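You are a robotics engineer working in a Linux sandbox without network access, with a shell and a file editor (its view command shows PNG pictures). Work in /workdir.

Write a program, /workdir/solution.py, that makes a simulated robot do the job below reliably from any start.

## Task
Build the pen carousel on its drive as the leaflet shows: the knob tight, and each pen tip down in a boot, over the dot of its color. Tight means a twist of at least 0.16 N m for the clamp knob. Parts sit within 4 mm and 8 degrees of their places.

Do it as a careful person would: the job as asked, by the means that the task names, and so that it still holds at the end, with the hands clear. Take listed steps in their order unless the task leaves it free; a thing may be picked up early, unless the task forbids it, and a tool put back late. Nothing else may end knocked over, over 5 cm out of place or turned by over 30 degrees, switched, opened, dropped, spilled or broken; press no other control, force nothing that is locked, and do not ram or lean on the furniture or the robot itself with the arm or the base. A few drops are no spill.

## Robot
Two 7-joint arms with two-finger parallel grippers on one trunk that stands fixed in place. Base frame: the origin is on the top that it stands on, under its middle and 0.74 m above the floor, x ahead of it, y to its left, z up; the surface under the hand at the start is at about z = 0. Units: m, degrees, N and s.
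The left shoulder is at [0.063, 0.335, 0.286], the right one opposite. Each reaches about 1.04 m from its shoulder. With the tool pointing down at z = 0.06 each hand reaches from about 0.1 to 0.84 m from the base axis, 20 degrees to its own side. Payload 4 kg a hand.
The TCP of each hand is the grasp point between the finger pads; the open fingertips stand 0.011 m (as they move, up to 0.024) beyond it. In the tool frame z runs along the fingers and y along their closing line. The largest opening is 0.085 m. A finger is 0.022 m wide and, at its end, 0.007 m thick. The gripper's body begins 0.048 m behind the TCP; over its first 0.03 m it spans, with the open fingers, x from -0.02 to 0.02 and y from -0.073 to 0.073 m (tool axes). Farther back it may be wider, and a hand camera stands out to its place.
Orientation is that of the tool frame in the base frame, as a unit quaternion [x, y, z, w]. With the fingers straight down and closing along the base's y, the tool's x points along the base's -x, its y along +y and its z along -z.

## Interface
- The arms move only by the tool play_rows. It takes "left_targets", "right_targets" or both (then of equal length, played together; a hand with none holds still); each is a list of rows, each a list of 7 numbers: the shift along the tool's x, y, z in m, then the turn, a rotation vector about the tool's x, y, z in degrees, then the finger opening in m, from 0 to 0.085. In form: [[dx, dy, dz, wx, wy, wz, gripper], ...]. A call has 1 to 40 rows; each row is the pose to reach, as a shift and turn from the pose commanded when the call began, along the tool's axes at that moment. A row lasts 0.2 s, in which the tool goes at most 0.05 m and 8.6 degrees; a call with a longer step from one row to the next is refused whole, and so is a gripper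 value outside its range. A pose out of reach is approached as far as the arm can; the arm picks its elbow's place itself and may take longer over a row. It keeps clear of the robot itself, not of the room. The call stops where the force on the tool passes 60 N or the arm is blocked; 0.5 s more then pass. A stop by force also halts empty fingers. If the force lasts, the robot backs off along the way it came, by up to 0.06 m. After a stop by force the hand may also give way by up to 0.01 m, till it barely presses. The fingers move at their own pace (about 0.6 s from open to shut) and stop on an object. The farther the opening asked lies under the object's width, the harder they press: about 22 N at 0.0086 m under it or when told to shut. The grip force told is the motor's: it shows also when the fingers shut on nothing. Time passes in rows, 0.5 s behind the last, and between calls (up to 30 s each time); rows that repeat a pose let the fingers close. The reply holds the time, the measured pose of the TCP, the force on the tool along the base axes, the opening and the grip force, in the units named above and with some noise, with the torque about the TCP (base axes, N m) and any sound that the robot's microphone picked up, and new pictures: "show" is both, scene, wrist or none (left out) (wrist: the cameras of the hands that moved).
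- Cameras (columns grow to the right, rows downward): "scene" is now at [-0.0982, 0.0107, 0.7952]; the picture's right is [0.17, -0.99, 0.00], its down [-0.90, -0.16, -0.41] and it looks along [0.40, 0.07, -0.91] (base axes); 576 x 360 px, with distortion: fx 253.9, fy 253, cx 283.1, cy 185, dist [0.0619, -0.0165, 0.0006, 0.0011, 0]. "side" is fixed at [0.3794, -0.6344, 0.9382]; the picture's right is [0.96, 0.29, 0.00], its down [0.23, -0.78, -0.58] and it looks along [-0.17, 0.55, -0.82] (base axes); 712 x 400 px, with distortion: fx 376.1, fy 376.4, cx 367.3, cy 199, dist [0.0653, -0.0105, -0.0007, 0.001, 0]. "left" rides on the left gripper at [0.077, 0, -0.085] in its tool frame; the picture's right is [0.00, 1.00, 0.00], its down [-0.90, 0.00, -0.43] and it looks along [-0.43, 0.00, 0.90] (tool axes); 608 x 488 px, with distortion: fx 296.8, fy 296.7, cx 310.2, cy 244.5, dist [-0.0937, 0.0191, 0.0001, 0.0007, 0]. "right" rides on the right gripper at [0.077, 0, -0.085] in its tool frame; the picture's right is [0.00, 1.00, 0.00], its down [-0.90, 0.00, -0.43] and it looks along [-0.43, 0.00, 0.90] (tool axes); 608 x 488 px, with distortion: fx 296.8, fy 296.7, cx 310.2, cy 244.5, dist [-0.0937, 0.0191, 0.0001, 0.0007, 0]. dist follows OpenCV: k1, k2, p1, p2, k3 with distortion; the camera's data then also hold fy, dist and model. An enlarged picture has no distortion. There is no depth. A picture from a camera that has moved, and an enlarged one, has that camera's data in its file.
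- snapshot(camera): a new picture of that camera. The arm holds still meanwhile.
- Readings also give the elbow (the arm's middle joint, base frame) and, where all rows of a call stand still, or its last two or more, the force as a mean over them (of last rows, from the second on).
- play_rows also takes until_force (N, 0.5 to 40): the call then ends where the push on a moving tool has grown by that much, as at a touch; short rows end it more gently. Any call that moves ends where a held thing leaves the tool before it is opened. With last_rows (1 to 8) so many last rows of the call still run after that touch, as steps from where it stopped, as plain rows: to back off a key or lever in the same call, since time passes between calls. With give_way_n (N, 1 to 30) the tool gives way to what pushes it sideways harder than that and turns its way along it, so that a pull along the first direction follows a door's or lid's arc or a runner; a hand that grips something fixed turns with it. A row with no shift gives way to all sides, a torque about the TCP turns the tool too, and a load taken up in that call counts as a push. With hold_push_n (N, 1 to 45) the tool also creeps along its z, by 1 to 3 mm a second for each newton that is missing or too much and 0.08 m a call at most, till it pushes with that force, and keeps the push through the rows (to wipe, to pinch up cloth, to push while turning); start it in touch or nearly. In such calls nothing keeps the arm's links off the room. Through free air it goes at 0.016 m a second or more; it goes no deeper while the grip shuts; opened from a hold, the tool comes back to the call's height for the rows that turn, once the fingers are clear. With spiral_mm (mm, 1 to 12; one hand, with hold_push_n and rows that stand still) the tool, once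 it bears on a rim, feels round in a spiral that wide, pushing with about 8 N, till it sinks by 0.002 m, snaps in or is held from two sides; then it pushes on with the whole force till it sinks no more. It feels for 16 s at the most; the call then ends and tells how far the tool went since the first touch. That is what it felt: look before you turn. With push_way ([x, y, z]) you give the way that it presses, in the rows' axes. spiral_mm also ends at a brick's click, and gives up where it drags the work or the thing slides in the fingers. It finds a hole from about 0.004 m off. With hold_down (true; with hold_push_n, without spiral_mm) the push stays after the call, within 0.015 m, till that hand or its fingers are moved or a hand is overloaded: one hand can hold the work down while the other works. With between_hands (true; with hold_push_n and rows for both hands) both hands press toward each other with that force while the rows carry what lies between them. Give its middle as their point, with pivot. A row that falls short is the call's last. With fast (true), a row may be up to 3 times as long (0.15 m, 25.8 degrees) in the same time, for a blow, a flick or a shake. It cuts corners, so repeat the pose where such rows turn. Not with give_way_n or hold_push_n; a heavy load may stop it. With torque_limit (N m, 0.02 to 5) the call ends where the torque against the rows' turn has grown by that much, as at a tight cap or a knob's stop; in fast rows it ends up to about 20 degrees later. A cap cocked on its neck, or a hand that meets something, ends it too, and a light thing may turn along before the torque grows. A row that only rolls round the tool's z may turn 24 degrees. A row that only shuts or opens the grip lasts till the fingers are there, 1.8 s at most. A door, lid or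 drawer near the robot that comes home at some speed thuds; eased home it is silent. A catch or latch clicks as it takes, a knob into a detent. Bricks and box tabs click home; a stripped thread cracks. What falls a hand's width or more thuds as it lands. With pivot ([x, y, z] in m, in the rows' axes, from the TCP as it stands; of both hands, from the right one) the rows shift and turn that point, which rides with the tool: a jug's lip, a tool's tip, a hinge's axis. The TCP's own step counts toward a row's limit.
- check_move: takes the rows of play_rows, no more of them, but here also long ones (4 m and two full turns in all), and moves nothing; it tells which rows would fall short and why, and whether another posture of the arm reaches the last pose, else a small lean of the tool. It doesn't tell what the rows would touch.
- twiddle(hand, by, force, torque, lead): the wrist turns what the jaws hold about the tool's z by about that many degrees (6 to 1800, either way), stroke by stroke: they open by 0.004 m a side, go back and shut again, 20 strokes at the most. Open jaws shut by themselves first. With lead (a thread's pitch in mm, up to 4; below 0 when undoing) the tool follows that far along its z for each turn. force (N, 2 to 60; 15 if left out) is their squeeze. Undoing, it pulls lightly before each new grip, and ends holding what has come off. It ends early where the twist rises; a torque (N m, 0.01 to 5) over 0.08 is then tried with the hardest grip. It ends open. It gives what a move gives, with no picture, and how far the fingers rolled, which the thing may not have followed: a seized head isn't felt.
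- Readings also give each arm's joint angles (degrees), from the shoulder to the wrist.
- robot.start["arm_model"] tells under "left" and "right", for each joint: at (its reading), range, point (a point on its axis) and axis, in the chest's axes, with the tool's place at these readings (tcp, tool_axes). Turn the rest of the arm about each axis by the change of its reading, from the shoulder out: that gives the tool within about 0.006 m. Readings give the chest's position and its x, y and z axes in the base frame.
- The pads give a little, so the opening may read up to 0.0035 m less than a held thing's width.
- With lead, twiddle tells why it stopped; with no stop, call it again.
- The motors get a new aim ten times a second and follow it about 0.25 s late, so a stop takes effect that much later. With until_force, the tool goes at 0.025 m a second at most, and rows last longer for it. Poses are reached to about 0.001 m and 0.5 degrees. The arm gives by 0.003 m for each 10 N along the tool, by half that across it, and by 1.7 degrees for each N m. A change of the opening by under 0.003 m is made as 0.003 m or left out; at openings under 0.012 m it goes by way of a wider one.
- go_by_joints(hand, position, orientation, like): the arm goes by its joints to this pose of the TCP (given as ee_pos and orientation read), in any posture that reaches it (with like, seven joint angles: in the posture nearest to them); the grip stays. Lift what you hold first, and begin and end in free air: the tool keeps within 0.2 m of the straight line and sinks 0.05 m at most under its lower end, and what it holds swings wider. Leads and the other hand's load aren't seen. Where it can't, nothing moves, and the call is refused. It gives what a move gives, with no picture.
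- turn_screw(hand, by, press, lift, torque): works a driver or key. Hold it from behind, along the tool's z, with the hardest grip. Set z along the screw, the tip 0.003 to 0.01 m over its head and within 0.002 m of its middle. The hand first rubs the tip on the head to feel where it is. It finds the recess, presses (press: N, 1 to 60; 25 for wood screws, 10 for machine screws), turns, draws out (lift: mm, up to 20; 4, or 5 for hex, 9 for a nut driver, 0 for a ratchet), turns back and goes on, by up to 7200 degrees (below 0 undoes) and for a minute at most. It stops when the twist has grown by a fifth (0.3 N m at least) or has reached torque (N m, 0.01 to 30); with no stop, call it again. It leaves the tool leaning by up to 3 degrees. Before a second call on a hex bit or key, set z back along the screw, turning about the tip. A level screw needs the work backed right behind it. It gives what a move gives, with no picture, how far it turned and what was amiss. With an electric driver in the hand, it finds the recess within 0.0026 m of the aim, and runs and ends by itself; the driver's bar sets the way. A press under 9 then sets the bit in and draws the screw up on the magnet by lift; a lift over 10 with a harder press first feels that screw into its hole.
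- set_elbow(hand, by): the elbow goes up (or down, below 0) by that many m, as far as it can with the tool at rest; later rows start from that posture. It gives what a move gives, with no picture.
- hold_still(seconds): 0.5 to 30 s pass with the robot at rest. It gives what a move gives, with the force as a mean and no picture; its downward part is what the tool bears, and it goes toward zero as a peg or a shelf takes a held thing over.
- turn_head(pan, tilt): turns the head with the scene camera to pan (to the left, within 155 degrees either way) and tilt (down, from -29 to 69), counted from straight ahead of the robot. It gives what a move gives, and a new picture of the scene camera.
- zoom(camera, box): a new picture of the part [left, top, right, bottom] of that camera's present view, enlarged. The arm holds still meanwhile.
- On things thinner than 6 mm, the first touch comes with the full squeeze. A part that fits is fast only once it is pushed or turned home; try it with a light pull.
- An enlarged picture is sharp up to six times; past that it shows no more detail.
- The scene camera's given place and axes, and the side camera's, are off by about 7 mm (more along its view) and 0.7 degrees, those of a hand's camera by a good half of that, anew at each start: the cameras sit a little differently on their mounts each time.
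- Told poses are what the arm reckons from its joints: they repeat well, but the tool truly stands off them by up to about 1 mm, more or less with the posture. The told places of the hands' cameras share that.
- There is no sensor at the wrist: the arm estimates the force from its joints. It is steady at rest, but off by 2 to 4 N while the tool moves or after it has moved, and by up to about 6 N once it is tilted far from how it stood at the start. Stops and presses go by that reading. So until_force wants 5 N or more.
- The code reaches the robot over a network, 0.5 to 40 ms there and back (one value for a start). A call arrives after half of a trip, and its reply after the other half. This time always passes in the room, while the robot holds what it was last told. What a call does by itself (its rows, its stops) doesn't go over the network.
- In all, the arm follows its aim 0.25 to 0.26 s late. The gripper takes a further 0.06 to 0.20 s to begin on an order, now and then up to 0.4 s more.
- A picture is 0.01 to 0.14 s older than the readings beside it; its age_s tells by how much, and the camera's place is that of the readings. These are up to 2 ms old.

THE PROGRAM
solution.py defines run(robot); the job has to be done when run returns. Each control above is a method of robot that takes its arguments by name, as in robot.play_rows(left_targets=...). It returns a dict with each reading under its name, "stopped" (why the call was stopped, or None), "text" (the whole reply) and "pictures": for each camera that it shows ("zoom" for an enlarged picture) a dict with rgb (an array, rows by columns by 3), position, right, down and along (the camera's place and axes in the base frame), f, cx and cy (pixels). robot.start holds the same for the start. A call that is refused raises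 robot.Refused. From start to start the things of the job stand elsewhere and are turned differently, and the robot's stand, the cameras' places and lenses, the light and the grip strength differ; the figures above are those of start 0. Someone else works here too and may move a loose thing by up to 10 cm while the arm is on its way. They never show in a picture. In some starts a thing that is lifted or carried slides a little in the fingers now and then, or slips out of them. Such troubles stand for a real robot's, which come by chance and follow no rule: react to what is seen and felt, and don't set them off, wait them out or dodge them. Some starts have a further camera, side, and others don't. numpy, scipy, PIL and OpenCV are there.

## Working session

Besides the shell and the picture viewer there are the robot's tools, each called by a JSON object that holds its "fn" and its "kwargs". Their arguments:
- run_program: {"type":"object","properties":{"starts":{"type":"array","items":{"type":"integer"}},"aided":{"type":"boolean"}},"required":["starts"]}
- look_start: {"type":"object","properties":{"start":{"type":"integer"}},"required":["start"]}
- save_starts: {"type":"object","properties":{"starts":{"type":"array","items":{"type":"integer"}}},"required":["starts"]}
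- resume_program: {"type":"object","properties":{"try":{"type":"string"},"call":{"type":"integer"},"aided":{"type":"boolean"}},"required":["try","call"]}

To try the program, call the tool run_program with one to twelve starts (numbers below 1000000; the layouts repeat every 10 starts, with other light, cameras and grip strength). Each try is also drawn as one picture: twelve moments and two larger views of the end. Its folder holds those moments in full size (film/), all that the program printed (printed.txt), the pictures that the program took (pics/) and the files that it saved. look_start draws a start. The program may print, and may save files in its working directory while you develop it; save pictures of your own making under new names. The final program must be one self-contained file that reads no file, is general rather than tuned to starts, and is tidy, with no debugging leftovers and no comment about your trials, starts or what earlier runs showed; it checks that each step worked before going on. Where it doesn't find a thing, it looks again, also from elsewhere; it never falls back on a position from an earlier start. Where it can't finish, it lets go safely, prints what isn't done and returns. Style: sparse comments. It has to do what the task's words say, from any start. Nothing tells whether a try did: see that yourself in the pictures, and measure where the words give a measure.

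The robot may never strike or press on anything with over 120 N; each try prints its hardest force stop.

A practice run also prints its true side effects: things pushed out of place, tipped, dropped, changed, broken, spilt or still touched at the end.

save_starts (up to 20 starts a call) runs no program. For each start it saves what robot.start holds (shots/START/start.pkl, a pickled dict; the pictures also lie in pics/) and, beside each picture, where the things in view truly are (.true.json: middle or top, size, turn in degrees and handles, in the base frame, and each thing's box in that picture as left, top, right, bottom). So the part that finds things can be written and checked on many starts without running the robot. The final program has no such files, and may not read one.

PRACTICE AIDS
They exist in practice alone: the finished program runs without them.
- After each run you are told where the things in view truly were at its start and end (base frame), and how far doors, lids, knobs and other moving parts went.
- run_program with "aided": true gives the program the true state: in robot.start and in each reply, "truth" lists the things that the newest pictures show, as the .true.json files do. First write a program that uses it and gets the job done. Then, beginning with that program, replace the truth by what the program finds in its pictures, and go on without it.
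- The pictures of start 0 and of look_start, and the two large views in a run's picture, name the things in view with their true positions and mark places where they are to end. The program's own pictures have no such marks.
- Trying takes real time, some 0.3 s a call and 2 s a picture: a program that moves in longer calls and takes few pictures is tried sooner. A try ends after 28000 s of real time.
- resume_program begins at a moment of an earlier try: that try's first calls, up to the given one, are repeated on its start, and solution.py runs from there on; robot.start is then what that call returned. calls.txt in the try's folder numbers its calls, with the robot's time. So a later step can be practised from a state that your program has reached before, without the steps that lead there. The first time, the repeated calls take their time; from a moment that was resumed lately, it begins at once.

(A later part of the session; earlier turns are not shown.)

```bash
cd /workdir && cat src/f_survey.py
```

```text
RACK_TOP, RACK_HALF, WOOD = 0.034, (0.0897, 0.0422), np.array([0.66, -0.75, 0, 0])


def find_rack(views):
    """The wooden rack as a block, or None."""
    points = GRID + RACK_TOP * UP
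    shown = sum(view.at(np.ones(view.size[::-1], np.float32), points) for view in views)
    wood = (sum(view.at(view.maps.wood, points) for view in views) / np.maximum(shown, 1)).astype(np.float32)
    offsets, best = patch(0, 0.12, CELL), (0.5, None)
    for yaw in range(0, 180, 5):
        beyond = outside(block((0, 0), 0, 0, RACK_HALF, yaw), offsets)
        inner, outer = beyond <= 0, (beyond > 0.004) & (beyond < 0.02)
        score = cv2.filter2D(wood, -1, (inner / inner.sum() - 2 * outer / outer.sum()).astype(np.float32))
        if score.max() > best[0]:
            best = score.max(), (points[np.unravel_index(score.argmax(), score.shape)], rot("z", yaw))
    if best[1] is None:
        return None
    centre, frame = best[1]
    corners = np.array([[1, 1, 0], [-1, 1, 0], [-1, -1, 0], [1, -1, 0], [1, 1, 0]]) * [*RACK_HALF, 0] @ frame.T + centre
    border = np.vstack([np.linspace(a, b, 42)[1:-1] for a, b in zip(corners, corners[1:])])
    ways = np.repeat(unit(np.diff(corners, axis=0)), 40, 0)
    view = min(views, key=lambda v: np.abs(v.pixel(border) - v.size / 2).max() + 1000 * apart(v.place, centre))
    p, axes, _ = fit_edges([(view, view.cover())], lambda _, p, axes: (p + border @ axes.T, ways @ axes.T),
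                           np.eye(3)[:2], [UP], centre, (0.006, 0.004, 0.002))
    return block(p + axes @ centre, RACK_TOP, 0, RACK_HALF, bearing((axes @ frame)[:, 0]))


def tabs(centre, way, reach):
    """The low tabs, with their screws, that hold a fixture down."""
    places = [at_height(centre, 0) + side * reach * heading(way) for side in (-1, 1)]
    return [b for p in places for b in (block(p, 0.003, 0, (0.011, 0.011), way), block(p, 0.006, 0.0045))]


def hull(prism):
    return np.vstack([rim(prism, z) for z in np.linspace(0, min(prism[6], 0.3), 4)])


class Lookout:
    """Keeps the room's account up to date from the hands' cameras."""

    def __init__(self, robot):
        self.robot, self.room = robot, Room()
        self.arms = left, right = [Arm(robot, name, self.room) for name in ("left", "right")]
        left.other, right.other = right, left
        mast_and_back = block((-0.3, 0), 0.9, 0.05, (0.3, 0))
        self.room.posts = [block(arm.shoulder, 0.33, 0.048) for arm in self.arms] + [mast_and_back]
        self.drive = self.flats = None
        self.busy, self.dead_ends = left, 0

    def loose(self):
        return [part for part in self.room.parts if not part.fitted]

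    def loose_pens(self):
        return [part for part in self.loose() if part.kind == "pen"]

    def park(self, arm):
        place = np.array([0.36, 0.33 if arm.side > 0 else -0.45, 0.4])
        if np.linalg.norm(arm.p - place) > 0.01:
            if not arm.go_to(place, tool_axes([0])):
                raise Trouble("the %s arm can't get out of the way" % arm.name)
            arm.at_rest = arm.bulk()

    def use(self, arm):
        self.busy = arm.other
        self.park(arm.other)
        self.busy = arm

    def sweep(self, arm, shift):
        """Pictures of the arm's half of the table."""
        self.use(arm)
        views = []
        for turn, y in enumerate((0.32, 0.08) if arm.side > 0 else (-0.42, -0.15)):
            for x, tilt in ((0.43, 0), (0.29, 0), (0.17, 10))[::1 - 2 * turn]:
                if arm.go_to([x + shift, y - shift * arm.side, 0.34], tool_axes([0], tilt)):
                    views.append(arm.zoom([124, 0, 484, 290]))
        return views

    def survey(self):
        views = []
        for arm in self.arms[::-1]:
            for shift in (0, 0.04, -0.04):
                own = self.sweep(arm, shift)
                if self.learn_drive(arm, own):
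                    break
            else:
                raise Trouble("the drive's dots don't show")
            views += own
        self.map_room(views)

    def learn_drive(self, arm, views):
        """Looks at the drive from three sides; False if it doesn't show well."""
        score, rough = max((spot_drive(view) for view in views), key=lambda spot: spot[0], default=(0, None))
        rough = rough if self.drive is None else self.drive
        if score < 0.35 and self.drive is None:
            return False
        from_drive = np.linalg.norm(GRID[..., :2] - rough[:2], axis=-1)
        self.room.to_unknown = np.maximum(self.room.to_unknown, 0.21 - from_drive)
        self.room.fixtures = [block(rough, 0.105, 0.02)]
        close = []
        for spin, z in ((-100, 0.16), (0, 0.19), (100, 0.17)):
            frames = tool_axes(bearing(rough[:3] - arm.shoulder) + spin * arm.side + np.array([-10, 10]))
            if arm.go_to(at_height(rough, z) - 0.03 * frames[..., 0], frames):
                close.append(arm.look(rough[:3], 0.1))
        return self.adjust(arm, views, close, rough)

    def adjust(self, arm, views, close, rough):
        """Sets the arm's camera mount and colours, and its offset from the arm that saw the drive first."""
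        drive, mount, dots, error = calibrate(views + close, rough)
        print("cal", arm.name, drive, mount, len(dots), round(error, 2))  # DEV
        if len(dots) < 18 or error > 0.6 or len({dot[0] for dot in dots}) < 8:
            return False
        self.drive = drive if self.drive is None else self.drive
        arm.mount, arm.offset, arm.palette = mount, drive[:3] - self.drive[:3], Palette(views, dots)
        arm.p = arm.p - arm.offset
        for view in views:
            view.place, view.palette = view.place - arm.offset, arm.palette
        return True

    def map_room(self, views):
        """Enters the fixtures, the free ground and the parts."""
        room, drive = self.room, self.drive
        round_plate = at_height(drive, 0) + 0.09 * heading(drive[3] + 45 * np.arange(8) + np.array([[-4], [0], [4]]))
        bare = np.max([view.at(view.maps.mat, round_plate) for view in views], 0).sum(0)
        self.flats = drive[3] + 45 * np.argmax(bare[:4] + bare[4:])
        room.fixtures = [block(drive, DRIVE_TOP, 0.005, (0.0735, 0.0735), self.flats),
                         block(drive, 0.09, 0, (0.006, 0.006), self.flats), block(drive, 0.102, 0.003)]
        room.fixtures += tabs(drive, self.flats + 90, 0.0895)
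        room.rack = find_rack(views)
        if room.rack:
            room.fixtures += [room.rack] + tabs(room.rack, room.rack[2], 0.1005)
        found = pick_out([part for view in views for part in self.candidates(view)])
        free = sum(view.at(view.maps.mat, GRID) > 0.6 for view in views) > 0
        for prism in room.fixtures + [b for part in found if part.score > 0.72 for b in part.blocks()]:
            free |= outside(prism, GRID) < 0.02
        free = ndimage.binary_opening(free, iterations=2)
        room.wall = max(0.5, float(np.median(np.where(free, GRID[..., 1], 0).max(1)[100:150])) - 0.02)
        free |= GRID[..., 0] < 0.12
        labels, _ = ndimage.label(~free)
        free |= np.bincount(labels.ravel())[labels] * CELL ** 2 < 0.003
        room.to_unknown, room.unknown_top = ndimage.distance_transform_edt(free) * CELL, 0.3
        self.take_stock(found)

    def sight(self, view, skip=None):
        """A view with its cover by all known things but one."""
        solids = [hull(prism) for prism in self.room.posts]
        solids += [rim(b, z) for b in self.room.fixtures for z in np.arange(b[6], min(b[6], 0.025) - 1e-6, -0.004)]
        return view, view.cover(solids + [s for part in self.room.parts if part is not skip for s in part.solids()])

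    def detect(self, sight, kinds=SHAPES):
        return detect(*sight, self.room.posts + [b for b in self.room.fixtures if b[6] > 0.02], kinds)

    def candidates(self, view):
        sight = self.sight(view)
        parts = [refine([sight], part) for part in self.detect(sight)]
        for part in parts:
            part.score = (part.score + part.support) / 2 + 0.01 * math.log(view.focal / view.depth(part.p) / 1000)
            if part.kind == "pen":
                part.unlike = unlike_dots([sight], part)
        return parts

    def take_stock(self, found):
        """Keeps the likeliest of these parts, as many as the kit has, and gives each pen its dot."""
        found = sorted((part for part in found if part.score > 0.55 and self.room.free_radius(part.middle) > 0.008),
                       key=lambda part: -part.score)
        for kind in TINTS:
            self.room.parts += [part for part in found if part.kind == kind][:8 if kind == "boot" else 1]
        pens = [part for part in found if part.kind == "pen"]
        cost = np.reshape([np.minimum(pen.unlike, 1.5) - 3 * pen.score for pen in pens], (-1, 8))
        for i, dot in zip(*linear_sum_assignment(cost)):
            if pens[i].unlike[dot] < 1.2:
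                pens[i].dot = int(dot)
                self.room.parts.append(pens[i])

    def track(self, views, part):
        """Corrects a loose part's place from close views; False if it doesn't lie there like that."""
        def merit(fit):
            pitch = max(abs(fit.axes[2, 2]) - max(abs(part.axes[2, 2]), 0.15) - 0.03, 0)
            shift = max(apart(fit.middle, part.middle) - 0.008, 0)
            return fit.support - 0.1 * (fit.axes[:, 2] @ part.axes[:, 2] < 0) - pitch - 5 * shift

        sights = [self.sight(view, part) for view in views]
        found = refine(sights, part)
        first = merit(found)  # DEV
        if merit(found) < 0.85:
            guesses = [part.moved(0.005 * way, np.eye(3)) for way in ROUND[::8]] + self.detect(sights[0], [part.kind])
            fits = [refine(sights, guess) for guess in guesses if apart(guess.middle, part.middle) < 0.02]
            found = max([found] + fits, key=merit)
        print("   track", part.kind, (found.middle - part.middle) * 1000, "%.2f" % first, round(merit(found), 2), "flipped" * bool(found.axes[:, 2] @ part.axes[:, 2] < 0), "open %.2f" % openness(sights, found) * (part.kind == "boot"))  # DEV
        if merit(found) < 0.62 or (part.kind == "boot" and abs(found.axes[2, 2]) > 0.9 and openness(sights, found) < 0):
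            return False
        part.p, part.axes = found.p, found.axes
        return True

    def check_colour(self, sights, pen):
        """Trades the pen's dot with another loose pen's if it clearly has that one's colour."""
        unlike = unlike_dots(sights, pen)
        like = min(self.loose_pens(), key=lambda other: unlike[other.dot])
        print("   colour", pen.dot, unlike.round(2))  # DEV
        if unlike[like.dot] < unlike[pen.dot] - 0.25:
            pen.dot, like.dot = like.dot, pen.dot
            raise Trouble("the pen has another colour than it seemed")

    def likeness(self, view, part):
        """How far each pixel has the part's colour, where no known thing of that colour explains it."""
        room, dots = self.room, tint_of(chroma(60 * view.palette.dots), view.palette.dots.mean(1))
        own, *tints = [dots[p.dot] if p.kind == "pen" else TINTS[p.kind] for p in [part] + room.parts]
        things = [(tint, other.solids()) for tint, other in zip(tints, room.parts)]
        things += [(tint, [place + DOT_RADIUS * ROUND]) for tint, place in zip(dots, dot_places(self.drive))]
        things += [(TINTS["guide"], [hull(prism) for prism in room.fixtures if prism is not room.rack])]
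        things += [(tint, [hull(room.rack)]) for tint in (TINTS["knob"], WOOD) if room.rack]
        alike = [s for tint, solids in things if tint @ own > 0.6 for s in solids]
        known = view.cover([hull(prism) for prism in room.posts] + alike)
        known = ndimage.maximum_filter(known, int(view.focal / 100) | 3) > -1
        coloured = ndimage.binary_fill_holes((view.maps.tint @ own > 0.75) & ~known)
        return np.where(known, UNSURE, coloured).astype(np.float32)

    def spots(self, views, part):
        """Where the views show unexplained patches of the part's colour and size."""
        spots = []
        for view in views:
            coloured = (self.likeness(view, part) > 0.5).astype(np.uint8)
            patches = cv2.morphologyEx(coloured, cv2.MORPH_OPEN, np.ones((4, 4)))
            _, _, sizes, middles = cv2.connectedComponentsWithStats(patches)
            for area, spot in zip(sizes[1:, cv2.CC_STAT_AREA], view.ground(middles[1:], 0.01)):
                share = area * (view.depth(spot) / view.focal / part.radius) ** 2 / math.pi
                spots += [spot] if 0.25 < share < 5 and self.room.free_radius(spot) > 0.004 else []
        return spots

    def overview(self, place):
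        for arm in (self.busy, self.busy.other):
            self.use(arm)
            frames = tool_axes(bearing(place - arm.shoulder) + np.arange(-135, 136, 45))
            if arm.go_to(at_height(place, 0.28), frames):
                return [arm.zoom([124, 0, 484, 290])]
        return []

    def circle(self, spot):
        """Close views of a spot from three sides, or from two if no more can be reached."""
        frames = tool_axes(np.arange(0, 360, 20)[:, None], np.array([15, 0, -20, -45])).reshape(-1, 3, 3)
        places = spot - 0.16 * frames[..., 2]
        rays = unit(places + frames @ LENS - spot)
        lines = spot + rays[:, None] * np.linspace(0.02, 0.2, 10)[:, None]
        barred = (self.room.gaps(np.dstack([lines, 0 * lines[..., 0]])) <= 0).mean(1)
        novelty, views = np.minimum(0.4 + np.linalg.norm(rays[:, :2], axis=1), 0.9), []
        for arm in (self.busy, self.busy.other):
            self.use(arm)
            while len(views) < 3:
                new = novelty > 0.35
                if not arm.go_to(places[new], frames[new], 3 * (novelty - barred)[new]):
                    break
                views.append(arm.look(spot, 0.075))
                novelty = np.minimum(novelty, np.linalg.norm(rays - unit(views[-1].place - spot), axis=1))
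            if len(views) > 1:
                return views
        return []

    def hunt(self, part, spot):
        """Enters the part if it lies near the spot, in whatever way."""
        sights = [self.sight(view) for view in self.circle(spot)]
        print("hunt", part.kind, part.dot, spot, len(sights))  # DEV
        guesses = [guess for sight in sights[:2] for guess in self.detect(sight, [part.kind])]
        found = sights and locate(sights, [self.likeness(view, part) for view, _ in sights], part, spot, guesses)
        if found:
            found.dot = part.dot
            self.room.parts.append(found)
        return bool(found)

    def find(self, kind, dot, place):
        """Looks for a missing part round a place, on the drive and all over the mat; False if it shows nowhere."""
        part, tried = Part(kind, place, np.eye(3), dot), []
        shift = (0.0, 0.04, -0.04)[self.dead_ends % 3]
        for arm in (None, self.busy, self.busy.other):
            spots = self.spots(self.sweep(arm, shift) if arm else self.overview(place), part)
            spots = sorted(spots, key=lambda spot: apart(spot, place))
            on_drive = [at_height(self.drive, 0.04)] * (apart(place, self.drive) < 0.15)
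            for spot in spots[:3] + on_drive + spots[3:8] * bool(arm):
                if all(apart(spot, other) > 0.025 for other in tried):
                    tried.append(spot)
                    if self.hunt(part, spot):
                        return True
        self.dead_ends += 1
        return False
```

```bash
cd /workdir && cat src/g_plan.py
```

```text
Seat = namedtuple("Seat", "kind dot")
Plan = namedtuple("Plan", "cost arm part p axes q width opening stroke", defaults=[None])
# A part's width where it is held, the fingertips' height on it, its seat's height, and from how high it may fall in.
Fit = namedtuple("Fit", "width hold seat fall")
FITS = {"wheel": Fit(0.028, 0.011, 0.029, 0.003), "boot": Fit(0.016, 0.011, 0.0335, 0.0022),
        "sleeve": Fit(0.025, 0.006, 0.053, 0.025), "guide": Fit(0.028, 0.009, 0.07, 0.003),
        "knob": Fit(0.0292, 0.013, 0.0975, 0.0025), "pen": Fit(0.012, 0.044, 0.042, 0.014)}
# Lean toward the cap, the fingertips' distance from the nib, greatest sideways lean and drawback for a lying pen.
PEN_HOLDS = [(57, 0.0405, 16, 0), (45, 0.0435, 16, 0.1), (35, 0.047, 16, 0.4), (20, 0.048, 16, 0.2),
             (0, 0.0485, 24, 0.2), (-20, 0.052, 24, 0.6), (-35, 0.055, 16, 0.8), (0, 0.058, 24, 0.8),
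             (25, COLLAR, 0, 0.1), (0, COLLAR, 24, 0), (-25, COLLAR, 0, 0.1),
             (35, 0.015, 16, 0.8), (20, 0.0175, 24, 0.6), (0, 0.021, 24, 0.1), (-20, 0.0215, 8, 0.1),
             (-40, 0.024, 8, 0.2), (-57, 0.028, 16, 0.3), (20, 0.011, 24, 1), (0, 0.011, 24, 0.8)]
# Lean toward the top, and drawback, for any other part that lies on its side.
TOPPLED_HOLDS = [(45, 0), (35, 0.2), (55, 0.2), (20, 2), (0, 2), (-30, 2.2)]
BACK_OFF, CARRY, HOVER = 0.085, 0.07, 0.125


def tip_height(tilt, roll=0, opening=0.0):
    """The middle of the fingertips over the ground, with their lowest corner just clear of it."""
    return 0.0015 + np.sin(np.radians(np.abs([tilt, roll]))) @ [0.011, opening / 2 + 0.005]


def standing_holds(part):
    fit, inverted = FITS[part.kind], part.axes[2, 2] < 0
    stand = part.flipped() if inverted else part
    leans = [(-45, 0), (45, 0)] if inverted else [(tilt, 0) for tilt in (0, -15, 15, -30, 30)]
    for tilt, aside in leans + [(0, aside) for aside in (-0.008, -0.005, 0.005, 0.008)]:
        tip = stand.along(max(part.height / 2 if inverted and tilt else fit.hold, tip_height(tilt)))
        drawback = abs(tilt) / 25 + (200 * aside) ** 2 + 2.5 * (inverted and not tilt)
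        for axes in stand.axes @ tool_axes(np.arange(0, 360, 15), tilt):
            yield tip + aside * axes[:, 0], axes, fit.width, drawback


def lying_holds(part):
    fit, way = FITS[part.kind], bearing(part.axes[:, 2])
    lowest = max(np.vstack(part.solids())[:, 2].min(), 0)
    toppled = [(lean, 0.62 * part.height, 16 * (lean == 0), drawback) for lean, drawback in TOPPLED_HOLDS]
    for lean, distance, most_roll, drawback in PEN_HOLDS if part.kind == "pen" else toppled:
        on_axis, width = part.along(distance), 2 * part.radius if distance == COLLAR else fit.width
        ground = max(lowest, on_axis[2] - part.radius - 0.003)
        tip = at_height(on_axis, ground + max(tip_height(lean), part.radius - 0.007))
        centre = at_height(on_axis, min(on_axis[2], part.middle[2]))
        for turn, tilt in ((180, -lean), (0, lean)):
            yield tip, tool_axes(way + turn, tilt), width, drawback + 0.2 * (not turn)
            for roll in range(-most_roll, most_roll + 1, 8):
                depth = min(centre[2] - ground - tip_height(lean, roll, width), 0.0025)
                yield (centre + depth * tool_axes(way + turn, 0, roll)[:, 2], tool_axes(way + turn, tilt, roll), width,
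                       drawback + 1 + abs(roll) / 12 + abs(lean) / 60)
    by_the_ends = tool_axes(way + np.array([[-90], [90]]), np.arange(-45, 46, 15)).reshape(-1, 3, 3)
    for axes in by_the_ends if part.kind != "pen" else []:
        for depth, aside in itertools.product((0.003, -0.002), (0, -0.005, 0.005)):
            tip = part.middle + depth * axes[:, 2] + aside * axes[:, 0]
            yield tip, axes, part.height, 3 + abs(axes[2, 0]) + 60 * (abs(aside) - depth)


def holds(part):
    """Ways to take a resting part: the middle of the fingertips, tool axes, width and drawback."""
    return list(standing_holds(part) if abs(part.axes[2, 2]) > 0.77 else lying_holds(part))


def strokes(pen, way, length):
    """Ways to push a lying pen with the shut fingers, or to roll it under them: TCP, tool axes, stroke and drawback."""
    rear = pen.middle - way * ((pen.middle - np.vstack(pen.solids())) @ way).max()
    leans = [(tilt, 0) for tilt in range(-45, 46, 15)] + [(0, roll) for roll in (-35, -20, 20, 35)]
    for spin, (tilt, roll) in itertools.product(range(0, 360, 90), leans):
        axes = tool_axes(bearing(way) + spin, tilt, roll)
        for rise, aside in itertools.product((0.0005, 0.005), (0, -0.004, 0.004, -0.009, 0.009)):
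            p = at_height(rear, tip_height(tilt, roll) + rise) + aside * np.cross(UP, way) - fingertip(0) * axes[:, 2]
            balls = posed(hand_balls(0), p, axes)
            low = balls[balls[:, 2] < 0.014]
            lead = ((low[:, :3] - rear) @ way + low[:, 3]).max()
            drawback = abs(tilt) / 45 + abs(roll) / 25 + 100 * rise + (150 * aside) ** 2
            yield p - (lead + 0.003) * way, axes, (length + 0.003) * way, drawback
        rolls = tilt == roll == spin % 180 == 0 and abs(way @ pen.axes[:, 2]) < 0.5 and length < 0.017
        for aside in (0, -0.003, 0.003) if rolls else []:
            p = pen.middle + (pen.radius + fingertip(0)) * UP + aside * axes[:, 1] + (0.0085 - length) * way
            yield p, axes, 2 * length * way, 0.7 + 100 * abs(aside)


class Planner(Lookout):
    """Chooses arms, grips and postures."""

    def __init__(self, robot):
        super().__init__(robot)
        self.laid = Counter()

    def carrier(self):
        """The wheel or guide that went onto the spindle last."""
        return next((part for part in self.room.parts[::-1] if part.fitted and part.large), None)

    def seated(self, seat, spin=0.0, rise=0.0):
        carrier = self.carrier()
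        centre = carrier.p if carrier else self.drive[:3]
        if seat.dot is not None:
            play = wrap(bearing(carrier.axes[:, 0]) - self.flats, 45)
            centre = centre + 0.042 * heading(self.drive[3] + play + 45 * seat.dot)
        return Part(seat.kind, at_height(centre, FITS[seat.kind].seat + rise), rot("z", self.flats + spin), seat.dot)

    def rate(self, arm, p, axes, opening, rise, skip=()):
        """The cost of working at each of these poses, and the postures backed off from it, at it and risen."""
        back = p - BACK_OFF * axes[..., 2]
        path = np.stack([back, p, p + rise * UP, (back + p + 0.035 * UP) / 2], 1)
        balls = posed(hand_balls(opening), path[:, [0, 1, 3]], axes[:, None])
        gap = self.room.gaps(balls, skip).min((1, 2))
        lowest = (balls[:, 1, :, 2] - balls[:, 1, :, 3] * np.where(balls[:, 1, :, 3] > 0.01, 1.2, 0.7)).min(1)
        cost, q = np.full(len(p), np.inf), np.zeros((len(p), 3, 7))
        free = np.flatnonzero((gap > 0.001) & (lowest > 0))
        if len(free):
            q[free], merit = arm.posture(path[free, :3], axes[free, None])
            cramped = 2.5 * np.maximum(1 - gap[free] / 0.008, 0) ** 2 + 0.3 * np.maximum(1 - gap[free] / 0.02, 0)
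            across = 4 * np.maximum(-arm.side * p[free, 1] - 0.12, 0)
            cost[free] = np.where(merit > 0, cramped + across + 1.5 * (1 - merit) ** 2, np.inf)
        for failed in arm.failed:
            same = (np.linalg.norm(p - failed.p, axis=1) < 0.006) & (axes[..., 2] @ failed.axes[:, 2] > 0.98)
            cost += 1.5 * same + 0.5 * (np.abs(q[:, 1] - failed.q[1]).max(1) < 25)
        return cost, q

    def grips(self, part, arms, skip):
        """Plans to take a part, the cheapest first."""
        options, plans = holds(part), []
        for width in {option[2] for option in options}:
            tips, axes, _, drawback = map(np.array, zip(*(option for option in options if option[2] == width)))
            p = tips - fingertip(width) * axes[..., 2]
            for arm in arms:
                for room, risk in ((0.012, 0), (0.007, 0.25), (0.004, 0.7)):
                    cost, q = self.rate(arm, p, axes, width + room, CARRY, skip)
                    cost += drawback + risk + np.abs(q[:, 0] - arm.q).max(1) / 200 + 0.2 * (arm is not self.busy)
                    plans += [Plan(cost[i], arm, part, p[i], axes[i], q[i], width, width + room)
                              for i in np.flatnonzero(np.isfinite(cost))]
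        return sorted(plans, key=lambda plan: plan.cost)

    def placing(self, arm, load, seat, width, q_now, skip=()):
        """The cheapest plan to seat a part that lies like load in the tool frame, or None."""
        targets = [self.seated(seat, spin, min(FITS[seat.kind].fall / 4, 0.003))
                   for spin in np.arange(0, 360, 90 if load.large else 15)]
        axes = np.array([target.axes @ load.axes.T for target in targets])
        if axes[0, 2, 2] > -0.5 or abs(axes[0, 2, 1]) > 0.3:
            return None
        p = targets[0].p - axes @ load.p
        cost, q = self.rate(arm, p, axes, width + 0.005, HOVER - targets[0].p[2], skip)
        cost += np.abs(q[:, 2] - q_now).max(1) / 200
        i = cost.argmin()
        plan = Plan(cost[i], arm, targets[i], p[i], axes[i], q[i], width, width + 0.005)
        return plan if np.isfinite(plan.cost) else None

    def plan_grip(self, part, seat, arms, detour):
        """The best grip, counting the way into the seat or else a detour by the mat; None if there is none."""
        best = None
        for plan in self.grips(part, arms, [part]):
            if best and plan.cost > best.cost - 0.2:
                break
            load = part.within(plan.p, plan.axes)
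            onward = seat and self.placing(plan.arm, load, seat, plan.width, plan.q[2], [part])
            cost = plan.cost + (onward.cost if onward else detour * bool(seat))
            if not best or cost < best.cost:
                best = plan._replace(cost=cost)
        return best

    def plan_stroke(self, pen, moved, way, length, arms):
        """The best stroke on a pen, once it has been moved like that; it may brush other pens aside."""
        p, axes, stroke, drawback = map(np.array, zip(*strokes(moved, way, length)))
        plans = []
        for arm in arms:
            cost, q = self.rate(arm, p, axes, 0, CARRY, [pen])
            cost += self.rate(arm, p + stroke, axes, 0, 0, self.loose_pens())[0] / 2
            cost += drawback + np.abs(q[:, 0] - arm.q).max(1) / 200
            i = cost.argmin()
            if np.isfinite(cost[i]):
                plans.append(Plan(cost[i], arm, pen, p[i], axes[i], q[i], length, 0, stroke[i]))
        return min(plans, key=lambda plan: plan.cost, default=None)

    def plan_nudge(self, pen, arms):
        """The first of the fewest strokes that make a lying pen easier to grip; None if there is no need or no way."""
        def hardship(part):
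            return min([plan.cost for plan in self.grips(part, self.arms, [pen])] + [20])

        def blocked(part):
            balls = part.balls()
            return (self.room.gaps(balls, pens) < least).any() or self.room.gaps(balls, [pen]).min() < -0.003

        if pen.kind != "pen" or abs(pen.axes[2, 2]) > 0.4 or (now := hardship(pen)) < 4:
            return None
        pens, ways = self.loose_pens(), heading(bearing(pen.axes[:, 2]) + np.array([90, -90, 180]))
        least = np.minimum(self.room.gaps(pen.balls(), pens), 0.002) - 0.001
        depth, lengths = (2, (5, 10, 15, 25)) if now < 20 else (5, (4, 6.5, 9, 11.5, 15, 20, 25, 30))
        front, seen = [(pen, None, 1)], [pen.p]
        for _ in range(depth):
            reached = []
            for (start, first, spent), way in itertools.product(front, ways):
                for length in np.array(lengths) / 1000:
                    moved = start.moved(length * way, np.eye(3))
                    if blocked(moved):
                        break
                    new = all(apart(moved.p, p) > 0.002 for p in seen)
                    if new and (plan := self.plan_stroke(pen, start, way, length, arms)):
                        seen.append(moved.p)
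                        reached.append((moved, first or plan, spent + plan.cost / 4 + 20 * length))
            cost, first = min(((hardship(moved) + spent, first) for moved, first, spent in reached),
                              key=lambda pair: pair[0], default=(now, None))
            if cost < now:
                return first._replace(cost=cost)
            front = reached[::1 + len(reached) // 20]
        return None

    def plan_for(self, part, seat, arms):
        detour, nudge = 4 + 3 * self.laid[seat], self.plan_nudge(part, arms)
        if nudge:
            return nudge._replace(cost=nudge.cost + detour * bool(seat))
        return self.plan_grip(part, seat, arms, detour)

    def free_spots(self, arm):
        """Spots of the mat that lie well apart, the roomiest and handiest first."""
        spots = patch(np.array([0.33, 0, 0.02]), 0.48, 0.03).reshape(-1, 3)
        spots = spots[np.abs(spots[:, 0] - 0.33) < 0.2]
        room = self.room.gaps(np.column_stack([spots, np.full(len(spots), 0.05)])) + 0.05
        stretch = np.abs(np.linalg.norm(spots - arm.shoulder, axis=1) - 0.48)
        effort = np.linalg.norm(spots - arm.p, axis=1) / 2 + stretch - 8 * room
        chosen = []
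        for i in np.argsort(effort):
            if room[i] > 0.03 and all(apart(spots[i], other) > 0.08 for other in chosen):
                chosen.append(spots[i])
        return chosen

    def laying(self, arm, load, seat, width):
        """A plan to put the load on a free spot of the mat, so that it can be taken well from there; or None."""
        tilts = np.arange(-60, 61)
        rise = (tool_axes(0, tilts) @ load.axes[:, 2])[:, 2]
        stands = load.kind != "pen" and rise.max() > 0.99
        tilt = tilts[rise.argmax() if stands else (np.abs(rise) + np.abs(tilts) / 300).argmin()]
        frames, hand = tool_axes(np.arange(0, 360, 30), tilt), hand_balls(width + 0.008)
        height = max(0.0007 - (np.vstack(load.solids()) @ frames[0, 2]).min(),
                     (1.25 * hand[:, 3] - hand[:, :3] @ frames[0, 2]).max())
        best, enough = None, 3.0
        for spot in self.free_spots(arm):
            p = (spot - frames @ load.middle) * [1, 1, 0] + height * UP
            cost, q = self.rate(arm, p, frames, width + 0.008, CARRY)
            cost += np.abs(q[:, 2] - arm.q).max(1) / 200
            for i in np.argsort(cost)[:np.isfinite(cost).sum()]:
                laid = load.moved(p[i], frames[i])
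                again = self.plan_grip(laid, seat, self.arms, 12)
                total = cost[i] + (again.cost if again else 15)
                if not best or total < best.cost:
                    best = Plan(total, arm, laid, p[i], frames[i], q[i], width, width + 0.008)
                enough += 0.1
                if best.cost < enough:
                    return best
        return best
```

```bash
cd /workdir && cat src/h_job.py
```

```text
# The pens of the leaflet's last two steps, as their dots' colours relative to the mat.
PEN_STEPS = [
    {"orange": (2.9, 0.93, 0.14), "purple": (0.8, 0.21, 1.66), "blue": (0.11, 0.5, 2.0), "green": (0.17, 1.16, 0.4)},
    {"yellow": (3.3, 2.6, 0.48), "brown": (0.74, 0.3, 0.14), "red": (2.1, 0.24, 0.22), "black": (0.17, 0.2, 0.24)}]
KNOB_DOWN, KNOB_TORQUE = 0.09, 0.3


class Builder(Planner):
    def __init__(self, robot):
        super().__init__(robot)
        self.steps = [[Seat("wheel", None)], [Seat("boot", dot) for dot in range(8)]]
        self.steps += [[Seat(kind, None)] for kind in ("sleeve", "guide", "knob")]
        self.names, self.lost, self.tight = {}, [], False

    def add_pen_steps(self):
        names = [name for step in PEN_STEPS for name in step]
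        colours = [colour for step in PEN_STEPS for colour in step.values()]
        dots = linear_sum_assignment([mismatch(colour, self.busy.palette.dots) for colour in colours])[1]
        pens = [Seat("pen", int(dot)) for dot in dots]
        self.names = {seat: name + " pen" for seat, name in zip(pens, names)}
        self.steps += [pens[:4], pens[4:]]

    def name(self, thing):
        return self.names.get((thing.kind, thing.dot), thing.kind)

    def empty(self, seats):
        filled = [(part.kind, part.dot) for part in self.room.parts if part.fitted]
        return [seat for seat in seats if seat not in filled]

    def matching(self, seat):
        return [part for part in self.loose()
                if part.kind == seat.kind and (part.kind != "pen" or part.dot == seat.dot)]

    def sits(self, part, seat):
        seated = self.seated(seat)
        off = part.along(part.height) - seated.along(part.height)
        return math.hypot(*off[:2]) < 0.003 and abs(off[2]) < 0.002 and part.axes[2, 2] > 0.992

    def lose(self, part):
        self.room.parts.remove(part)
        self.lost.append((part.kind, part.dot, part.middle))

    def choose(self, seats):
        """A plan, and its seat if any: for what has fallen onto the drive, the handiest part, or one in its way."""
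        seats = seats[:1] if seats[0].kind == "boot" else seats
        pairs = [(part, seat) for seat in seats for part in self.matching(seat)]
        strays = [part for part in self.loose() if apart(part.middle, self.drive) < 0.07]
        if strays:
            pairs = [(part, dict(pairs).get(part) if len(strays) == 1 else None) for part in strays]
        if not pairs:
            self.lost.append((*seats[0], self.drive[:3]))
            raise Trouble("the %s isn't in sight" % self.name(seats[0]))
        plans = []
        for part, seat in sorted(pairs, key=lambda pair: -pair[0].p[1] * self.busy.side):
            plan = self.plan_for(part, seat, self.arms)
            plans += [(plan, seat)] if plan else []
            if plan and plan.cost < 2.5:
                break
        if not plans:
            return self.plan_room(pairs[0][0], seats[0].kind if strays else None), None
        plan, seat = min(plans, key=lambda pair: pair[0].cost)
        for other in self.loose() if plan.cost > 7.5 else []:
            easier = 0 < apart(other.middle, plan.part.middle) < 0.03 and self.plan_for(other, None, self.arms)
            if easier and easier.cost < plan.cost - 4.5:
                return easier, None
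        return plan, seat

    def plan_room(self, stuck, kind):
        """A plan to take away a neighbour of a part, loose or of that kind."""
        for part in sorted(self.room.parts, key=lambda part: apart(part.middle, stuck.middle)):
            if 0 < apart(part.middle, stuck.middle) < 0.07 and (not part.fitted or part.kind == kind):
                plan = self.plan_for(part, None, self.arms)
                if plan:
                    return plan
        self.lose(stuck)
        self.dead_ends += 1
        raise Trouble("the fingers have no room at the " + self.name(stuck))

    def come_near(self, plan):
        """Goes to where the grip begins; gives the view from there, after one from above if that one is flat."""
        arm, middle, views = plan.arm, plan.part.middle, []
        back, radius = -BACK_OFF * plan.axes[:, 2], 0.07 if plan.part.large else 0.05
        self.use(arm)
        if unit(plan.p + back + plan.axes @ LENS - middle)[2] < 0.7:
            frames = tool_axes(bearing(plan.axes[:, 0]) + np.arange(-90, 91, 30), -15)
            views += [arm.look(middle, radius)] if arm.go_to(middle - 0.14 * frames[..., 2], frames) else []
        arm.reach(plan, back, plan.q[0])
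        return views + [arm.look(middle, radius)]

    def approach(self, plan, seat):
        """Goes near the part and looks at it; gives the plan for the part as it lies now."""
        part = plan.part
        for attempt in range(5):
            arm, views = plan.arm, self.come_near(plan)
            if not self.track(views, part):
                self.lose(part)
                raise Trouble("the %s isn't where it was" % self.name(part))
            if part.kind == "pen" and not part.fitted:
                self.check_colour([self.sight(views[0], part)], part)
            for other in self.loose():
                if other is not part and apart(other.middle, part.middle) < 0.04:
                    self.track(views, other)
            plan = self.plan_for(part, seat, [arm]) or self.plan_for(part, seat, [arm.other])
            if not plan:
                break
            if plan.arm is arm and np.abs(plan.q[0] - arm.q).max() < 12:
                return plan
            if plan.arm is arm and attempt > 1:
                arm.reach(plan, -BACK_OFF * plan.axes[:, 2], plan.q[0])
                return plan
        raise Trouble("there is no good grip on the " + self.name(part))

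    def descend(self, plan):
        """Goes to a plan's pose from straight above it."""
        arm = plan.arm
        arm.move(plan.p + 0.035 * UP, plan.axes, opening=plan.opening)
        if arm.stopped or arm.lower(plan.p) > 0.0025 or apart(arm.p, plan.p) > 0.003:
            arm.shun(plan)
            raise Trouble("the fingers didn't get down to the " + self.name(plan.part))

    def nudge(self, plan):
        arm, pen, before = plan.arm, plan.part, plan.part.middle
        print("nudge", pen.dot, arm.name, "cost %.1f" % plan.cost, pen.middle, plan.width, plan.stroke, plan.p, round(math.degrees(math.asin(plan.axes[2, 0]))))  # DEV
        arm.grip(0)
        self.descend(plan)
        rolling = np.linalg.norm(plan.stroke) > 1.9 * plan.width
        start = plan.p - 0.002 * rolling * UP
        arm.move(start)
        arm.move(start + plan.stroke, step=0.003, until_force=15)
        pen.p += (0.8 if rolling else 1) * plan.width * unit(plan.stroke)
        arm.move(arm.aim[0] + 0.035 * UP, step=0.012)
        arm.move(plan.p - BACK_OFF * plan.axes[:, 2], opening=0.03)
        if not self.track([arm.look(pen.middle, 0.05)], pen):
            self.lose(pen)
        elif apart(pen.middle, before) < 0.002:
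            arm.shun(plan)

    def way_out(self, part):
        """The level shift that draws a part out from under the rack."""
        rack, points = self.room.rack, np.vstack(part.solids())
        if not rack or part.middle[2] > RACK_TOP or outside(rack, points).min() > 0:
            return np.zeros(3)
        centre, way = at_height(rack, 0), heading(rack[2] + 90)
        way = way * np.sign((part.middle - centre) @ way)
        return way * min(RACK_HALF[1] + 0.004 - ((points - centre) @ way).min(), 0.05)

    def take(self, plan):
        arm, part = plan.arm, plan.part
        print("take", part.kind, part.dot, arm.name, "cost %.1f" % plan.cost, part.middle, plan.width, plan.opening, round(math.degrees(math.asin(plan.axes[2, 0]))))  # DEV
        self.descend(plan)
        arm.grip(max(plan.width - 0.008, 0))
        if arm.stopped or arm.squeeze < 2 or not arm.opening + 0.0015 < arm.width < plan.width + 0.006:
            arm.shun(plan)
            raise Trouble("the fingers didn't get the " + self.name(part))
        self.room.parts.remove(part)
        arm.load = part.within(arm.p, arm.axes)
        arm.load.fitted = False
        if abs(arm.load.axes[1, 2]) < 0.5:
            arm.load.p[1] -= arm.load.along(FITS[part.kind].hold)[1]
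        out = self.way_out(part)
        for shift, step in [(out + 0.002 * UP, 0.008)] * bool(out.any()) + [(out + CARRY * UP, 0.015)]:
            arm.move(plan.p + shift, step=step)
            arm.check_load()

    def look_at_load(self, arm):
        """Corrects how the load sits in the fingers; False if it has slid too far to tell."""
        part = arm.load.moved(arm.p, arm.axes)
        if part.kind == "boot":
            part.shape = part.shape * [1, 1, 1, 0.88, 1, 0.88]
        view = arm.look(part.middle, 0.06 if part.large else 0.035)
        sights, ray, closing = [(view, view.cover())], unit(part.middle - view.place), arm.axes[:, 1]
        across = np.cross(closing, ray)
        turns = [part.axes[:, 2]] * part.large + [ray] * (part.kind == "pen")
        found = fit_part(sights, part, [closing, across], turns)
        pitched = fit_part(sights, found, [closing, across], [closing] + turns, reaches=(0.002, 0.001, 0.0007, 0.0005))
        print("   load", part.kind, arm.axes.T @ (found.middle - part.middle) * 1000, "%.2f" % found.support, Rotation.from_matrix(part.axes @ pitched.axes.T).as_rotvec(degrees=True) @ arm.axes, "%.2f" % pitched.support)  # DEV
        if part.kind == "pen":
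            whole = fit_part(sights, pitched, np.eye(3), [closing, ray], reaches=(0.001, 0.0007, 0.0005, 0.0005))
            print("      pen", arm.axes.T @ (whole.middle - part.middle) * 1000, Rotation.from_matrix(part.axes @ whole.axes.T).as_rotvec(degrees=True) @ arm.axes, "%.2f" % whole.support)  # DEV
            found = whole if whole.support > 0.78 else found
            steady = found.support > 0.5
        else:
            slid = (found.middle - part.middle) @ across
            steady = found.support > 0.3 and abs(slid) < 0.0015 and pitched.axes[:, 2] @ part.axes[:, 2] > 0.992
            found.p -= slid * across
        if steady:
            arm.load = Part(part.kind, found.p, found.axes, part.dot).within(arm.p, arm.axes)
        return steady

    def look_at_carrier(self, arm):
        """Corrects the pose of the wheel or guide, which have some play on the spindle."""
        carrier = self.carrier()
        if carrier:
            view = arm.look(carrier.middle, 0.065)
            centred = Part(carrier.kind, at_height(self.drive, carrier.p[2]), carrier.axes)
            found = fit_part([self.sight(view, carrier)], centred, view.across(carrier.middle), [UP],
                             reaches=(0.0025, 0.001, 0.0007))
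            play = wrap(bearing(found.axes[:, 0]) - self.flats, 45)
            print("   carrier", (found.p - centred.p) * 1000, "%.1f %.2f" % (play, found.support))  # DEV
            if found.support > 0.5 and apart(found.p, self.drive) < 0.0025 and abs(play) < 4:
                carrier.p, carrier.axes = at_height(found.p, carrier.p[2]), found.axes

    def deliver(self, arm, seat, width):
        """Puts the load into its seat; False if it doesn't go in as it is held."""
        plan, misses = self.placing(arm, arm.load, seat, width, arm.q), 0
        for attempt in range(5):
            if not plan or misses > 1:
                break
            if attempt == 0 or np.abs(plan.q[2] - arm.q).max() > 12:
                arm.reach(plan, (HOVER - plan.part.p[2]) * UP, plan.q[2])
            if not self.look_at_load(arm):
                break
            self.look_at_carrier(arm)
            plan = self.placing(arm, arm.load, seat, width, arm.q)
            if not plan or np.abs(plan.q[2] - arm.q).max() > 12:
                continue
            above = plan.p + (HOVER - plan.part.p[2]) * UP
            arm.move(above, plan.axes)
            arm.check_load()
            rise = plan.part.p[2] - FITS[seat.kind].seat
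            fall = rise + arm.lower(plan.p)
            if seat.kind == "boot" and FITS["boot"].fall <= fall < 0.01 and arm.squeeze > 2:
                print("   feel", "%.1f" % (fall * 1000), (arm.p - plan.p) * 1000)  # DEV
                fall = rise + arm.feel_in(plan.p)
            print("   seat", seat, "fall %.1f" % (fall * 1000), "cost %.1f" % plan.cost, (arm.p - plan.p) * 1000)  # DEV
            if arm.squeeze < 2:
                raise Trouble("the %s slipped out" % self.name(seat))
            if fall < FITS[seat.kind].fall:
                self.release(plan)
                self.confirm(arm, plan.part)
                return True
            misses += 1
            arm.move(above, step=0.015)
            arm.check_load()
        return False

    def release(self, plan):
        arm = plan.arm
        arm.grip(plan.opening)
        arm.load = None
        self.room.parts.append(plan.part)
        arm.move(arm.aim[0] + 0.035 * UP, step=0.015)
        arm.move(plan.p - BACK_OFF * plan.axes[:, 2])

    def confirm(self, arm, part):
        """Counts a part that was just let go as fitted, if it shows in its seat."""
        part.p[2] = FITS[part.kind].seat
        view = arm.look(part.middle, 0.07 if part.large else 0.035)
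        found = fit_part([self.sight(view, part)], part, view.across(part.middle), [UP] * part.large,
                         reaches=(0.003, 0.0015, 0.0007))
        print("   confirm", part.kind, (found.middle - part.middle) * 1000, round(found.support, 2))  # DEV
        if found.support < 0.55 or np.linalg.norm(found.middle - part.middle) > 0.002:
            self.lose(part)
            raise Trouble("the %s doesn't seem to sit right" % self.name(part))
        part.p, part.axes, part.fitted = at_height(found.p, part.p[2]), found.axes, True

    def review(self, kind):
        """Looks at the carousel from all sides; False if a part of that kind doesn't sit in its seat."""
        views, good = self.circle(at_height(self.drive, 0.05)), True
        for part in [part for part in self.room.parts if part.kind == kind and part.fitted]:
            found = fit_part([self.sight(view, part) for view in views], part, np.eye(3))
            print("   review", kind, part.dot, (found.middle - self.seated(Seat(kind, part.dot)).middle) * 1000, round(found.support, 2))  # DEV
            if found.support < 0.5 or not self.sits(found, Seat(kind, part.dot)):
                self.lose(part)
                good = False
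        return good

    def set_down(self, arm, seat):
        plan = self.laying(arm, arm.load, seat, arm.width)
        if not plan:
            raise Trouble("there is no free spot for the " + self.name(arm.load))
        print("lay", plan.part.middle, "cost %.1f" % plan.cost)  # DEV
        arm.reach(plan, CARRY * UP, plan.q[2])
        arm.lower(plan.p)
        self.release(plan)
        self.laid[seat] += 1
        plan.part.p[2] -= np.vstack(plan.part.solids())[:, 2].min()

    def tighten(self):
        """Screws the knob down, with the arm whose elbow has room to swing."""
        arm, knob = self.arms[1], next(part for part in self.room.parts if part.kind == "knob")
        self.use(arm)
        p = knob.along(0.011 + fingertip(0.03))
        arm.grip(0.042)
        if not arm.go_to(p + 0.04 * UP, tool_axes(bearing(p - arm.shoulder) + np.array([30, 60]))):
            raise Trouble("the knob is out of reach")
        if arm.lower(p) > 0.002:
            raise Trouble("the fingers met something at the knob")
        rises = 0
        for _ in range(8):
            arm.read(self.robot.twiddle(hand=arm.name, by=900, force=15, torque=KNOB_TORQUE, lead=1))
            arm.aim = arm.p, arm.axes
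            rises = rises + 1 if "rose to the torque" in (arm.stopped or "") else 0
            if rises == 2:
                break
        arm.move(arm.p + 0.05 * UP, opening=0.042)
        knob.p[2] = KNOB_DOWN
        found = fit_part([self.sight(view, knob) for view in self.circle(at_height(self.drive, 0.08))], knob, np.eye(3))
        print("   knob", found.p, round(found.support, 2), rises)  # DEV
        self.tight = rises == 2 and found.support > 0.45 and abs(found.p[2] - KNOB_DOWN) < 0.002
        if not self.tight:
            knob.p[2] = (KNOB_DOWN + FITS["knob"].seat) / 2
            raise Trouble("the knob isn't down and tight")

    def free_hand(self):
        """After a setback: lifts the hand clear, and puts down what it still holds."""
        arm = self.busy
        if arm.load is None or arm.squeeze < 2 or arm.width < 0.001:
            if arm.load is not None:
                self.lost.append((arm.load.kind, arm.load.dot, arm.load.moved(arm.p, arm.axes).middle))
            arm.load = None
            if arm.squeeze > 1 or arm.opening < 0.012:
                arm.grip(arm.width + 0.006)
        if arm.p[2] < 0.15:
            arm.move(at_height(arm.p, 0.16), step=0.02)
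        if arm.load is not None:
            arm.check_load()
            self.set_down(arm, None)

    def advance(self, step):
        """One try to get on with a step; True once it is done and checked."""
        while self.lost:
            self.find(*self.lost[0])
            del self.lost[0]
        for seat in self.empty(step):
            for part in self.matching(seat):
                if self.sits(part, seat):
                    part.fitted, part.dot = True, seat.dot
        if self.empty(step):
            plan, seat = self.choose(self.empty(step))
            plan = self.approach(plan, seat)
            if plan.stroke is not None:
                self.nudge(plan)
                return False
            self.take(plan)
            if not (seat and self.deliver(plan.arm, seat, plan.width)):
                self.set_down(plan.arm, seat)
            return False
        if step[0].kind == "knob":
            self.tighten()
        return len(step) == 1 or self.review(step[0].kind)

    def carry_out(self, step):
        trouble = None
        for _ in range(14 + 6 * len(step)):
            if trouble and self.dead_ends > 7:
                break
            try:
                if trouble:
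                    self.free_hand()
                trouble = None
                if self.advance(step):
                    return
            except Exception as setback:
                print("TROUBLE", setback if isinstance(setback, Trouble) else __import__("traceback").format_exc()[-600:].replace(";", ","))  # DEV
                trouble = setback
        raise trouble or Trouble("the %s doesn't go in" % step[0].kind)

    def build(self):
        for arm in self.arms:
            self.park(arm)
        self.survey()
        self.add_pen_steps()
        for step in self.steps:
            lacking = [seat for i, seat in enumerate(step) if len(self.matching(seat)) <= i * (seat.kind == "boot")]
            self.lost += [(*seat, self.drive[:3]) for seat in lacking]
        for step in self.steps[:-1] + [self.steps[-2] + self.steps[-1]]:
            self.carry_out(step)

    def withdraw(self):
        """Puts down what is still held, and takes the hand away."""
        for _ in range(3):
            with contextlib.suppress(Trouble):
                self.free_hand()
                self.park(self.busy)
                return
        arm = self.busy
        if arm.load is not None:
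            arm.lower(at_height(arm.p, 0.02))
            arm.grip(arm.width + 0.01)
            arm.move(arm.p + 0.12 * UP)

    def undone(self):
        """What is still to do, in words."""
        left = ["fit the " + self.name(seat) for step in self.steps for seat in self.empty(step)]
        left += ["tighten the knob"] * (not self.tight) + ["fit the pens"] * (not self.names)
        return ", ".join(task + " (%d times)" % count * (count > 1) for task, count in Counter(left).items())


def run(robot):
    job = Builder(robot)
    try:
        job.build()
        print("Done: the carousel is built and the knob is tight.")
    except Exception as trouble:
        print("Not done (%s). Left to do: %s." % (trouble, job.undone() or "a last check"))
    job.withdraw()
```

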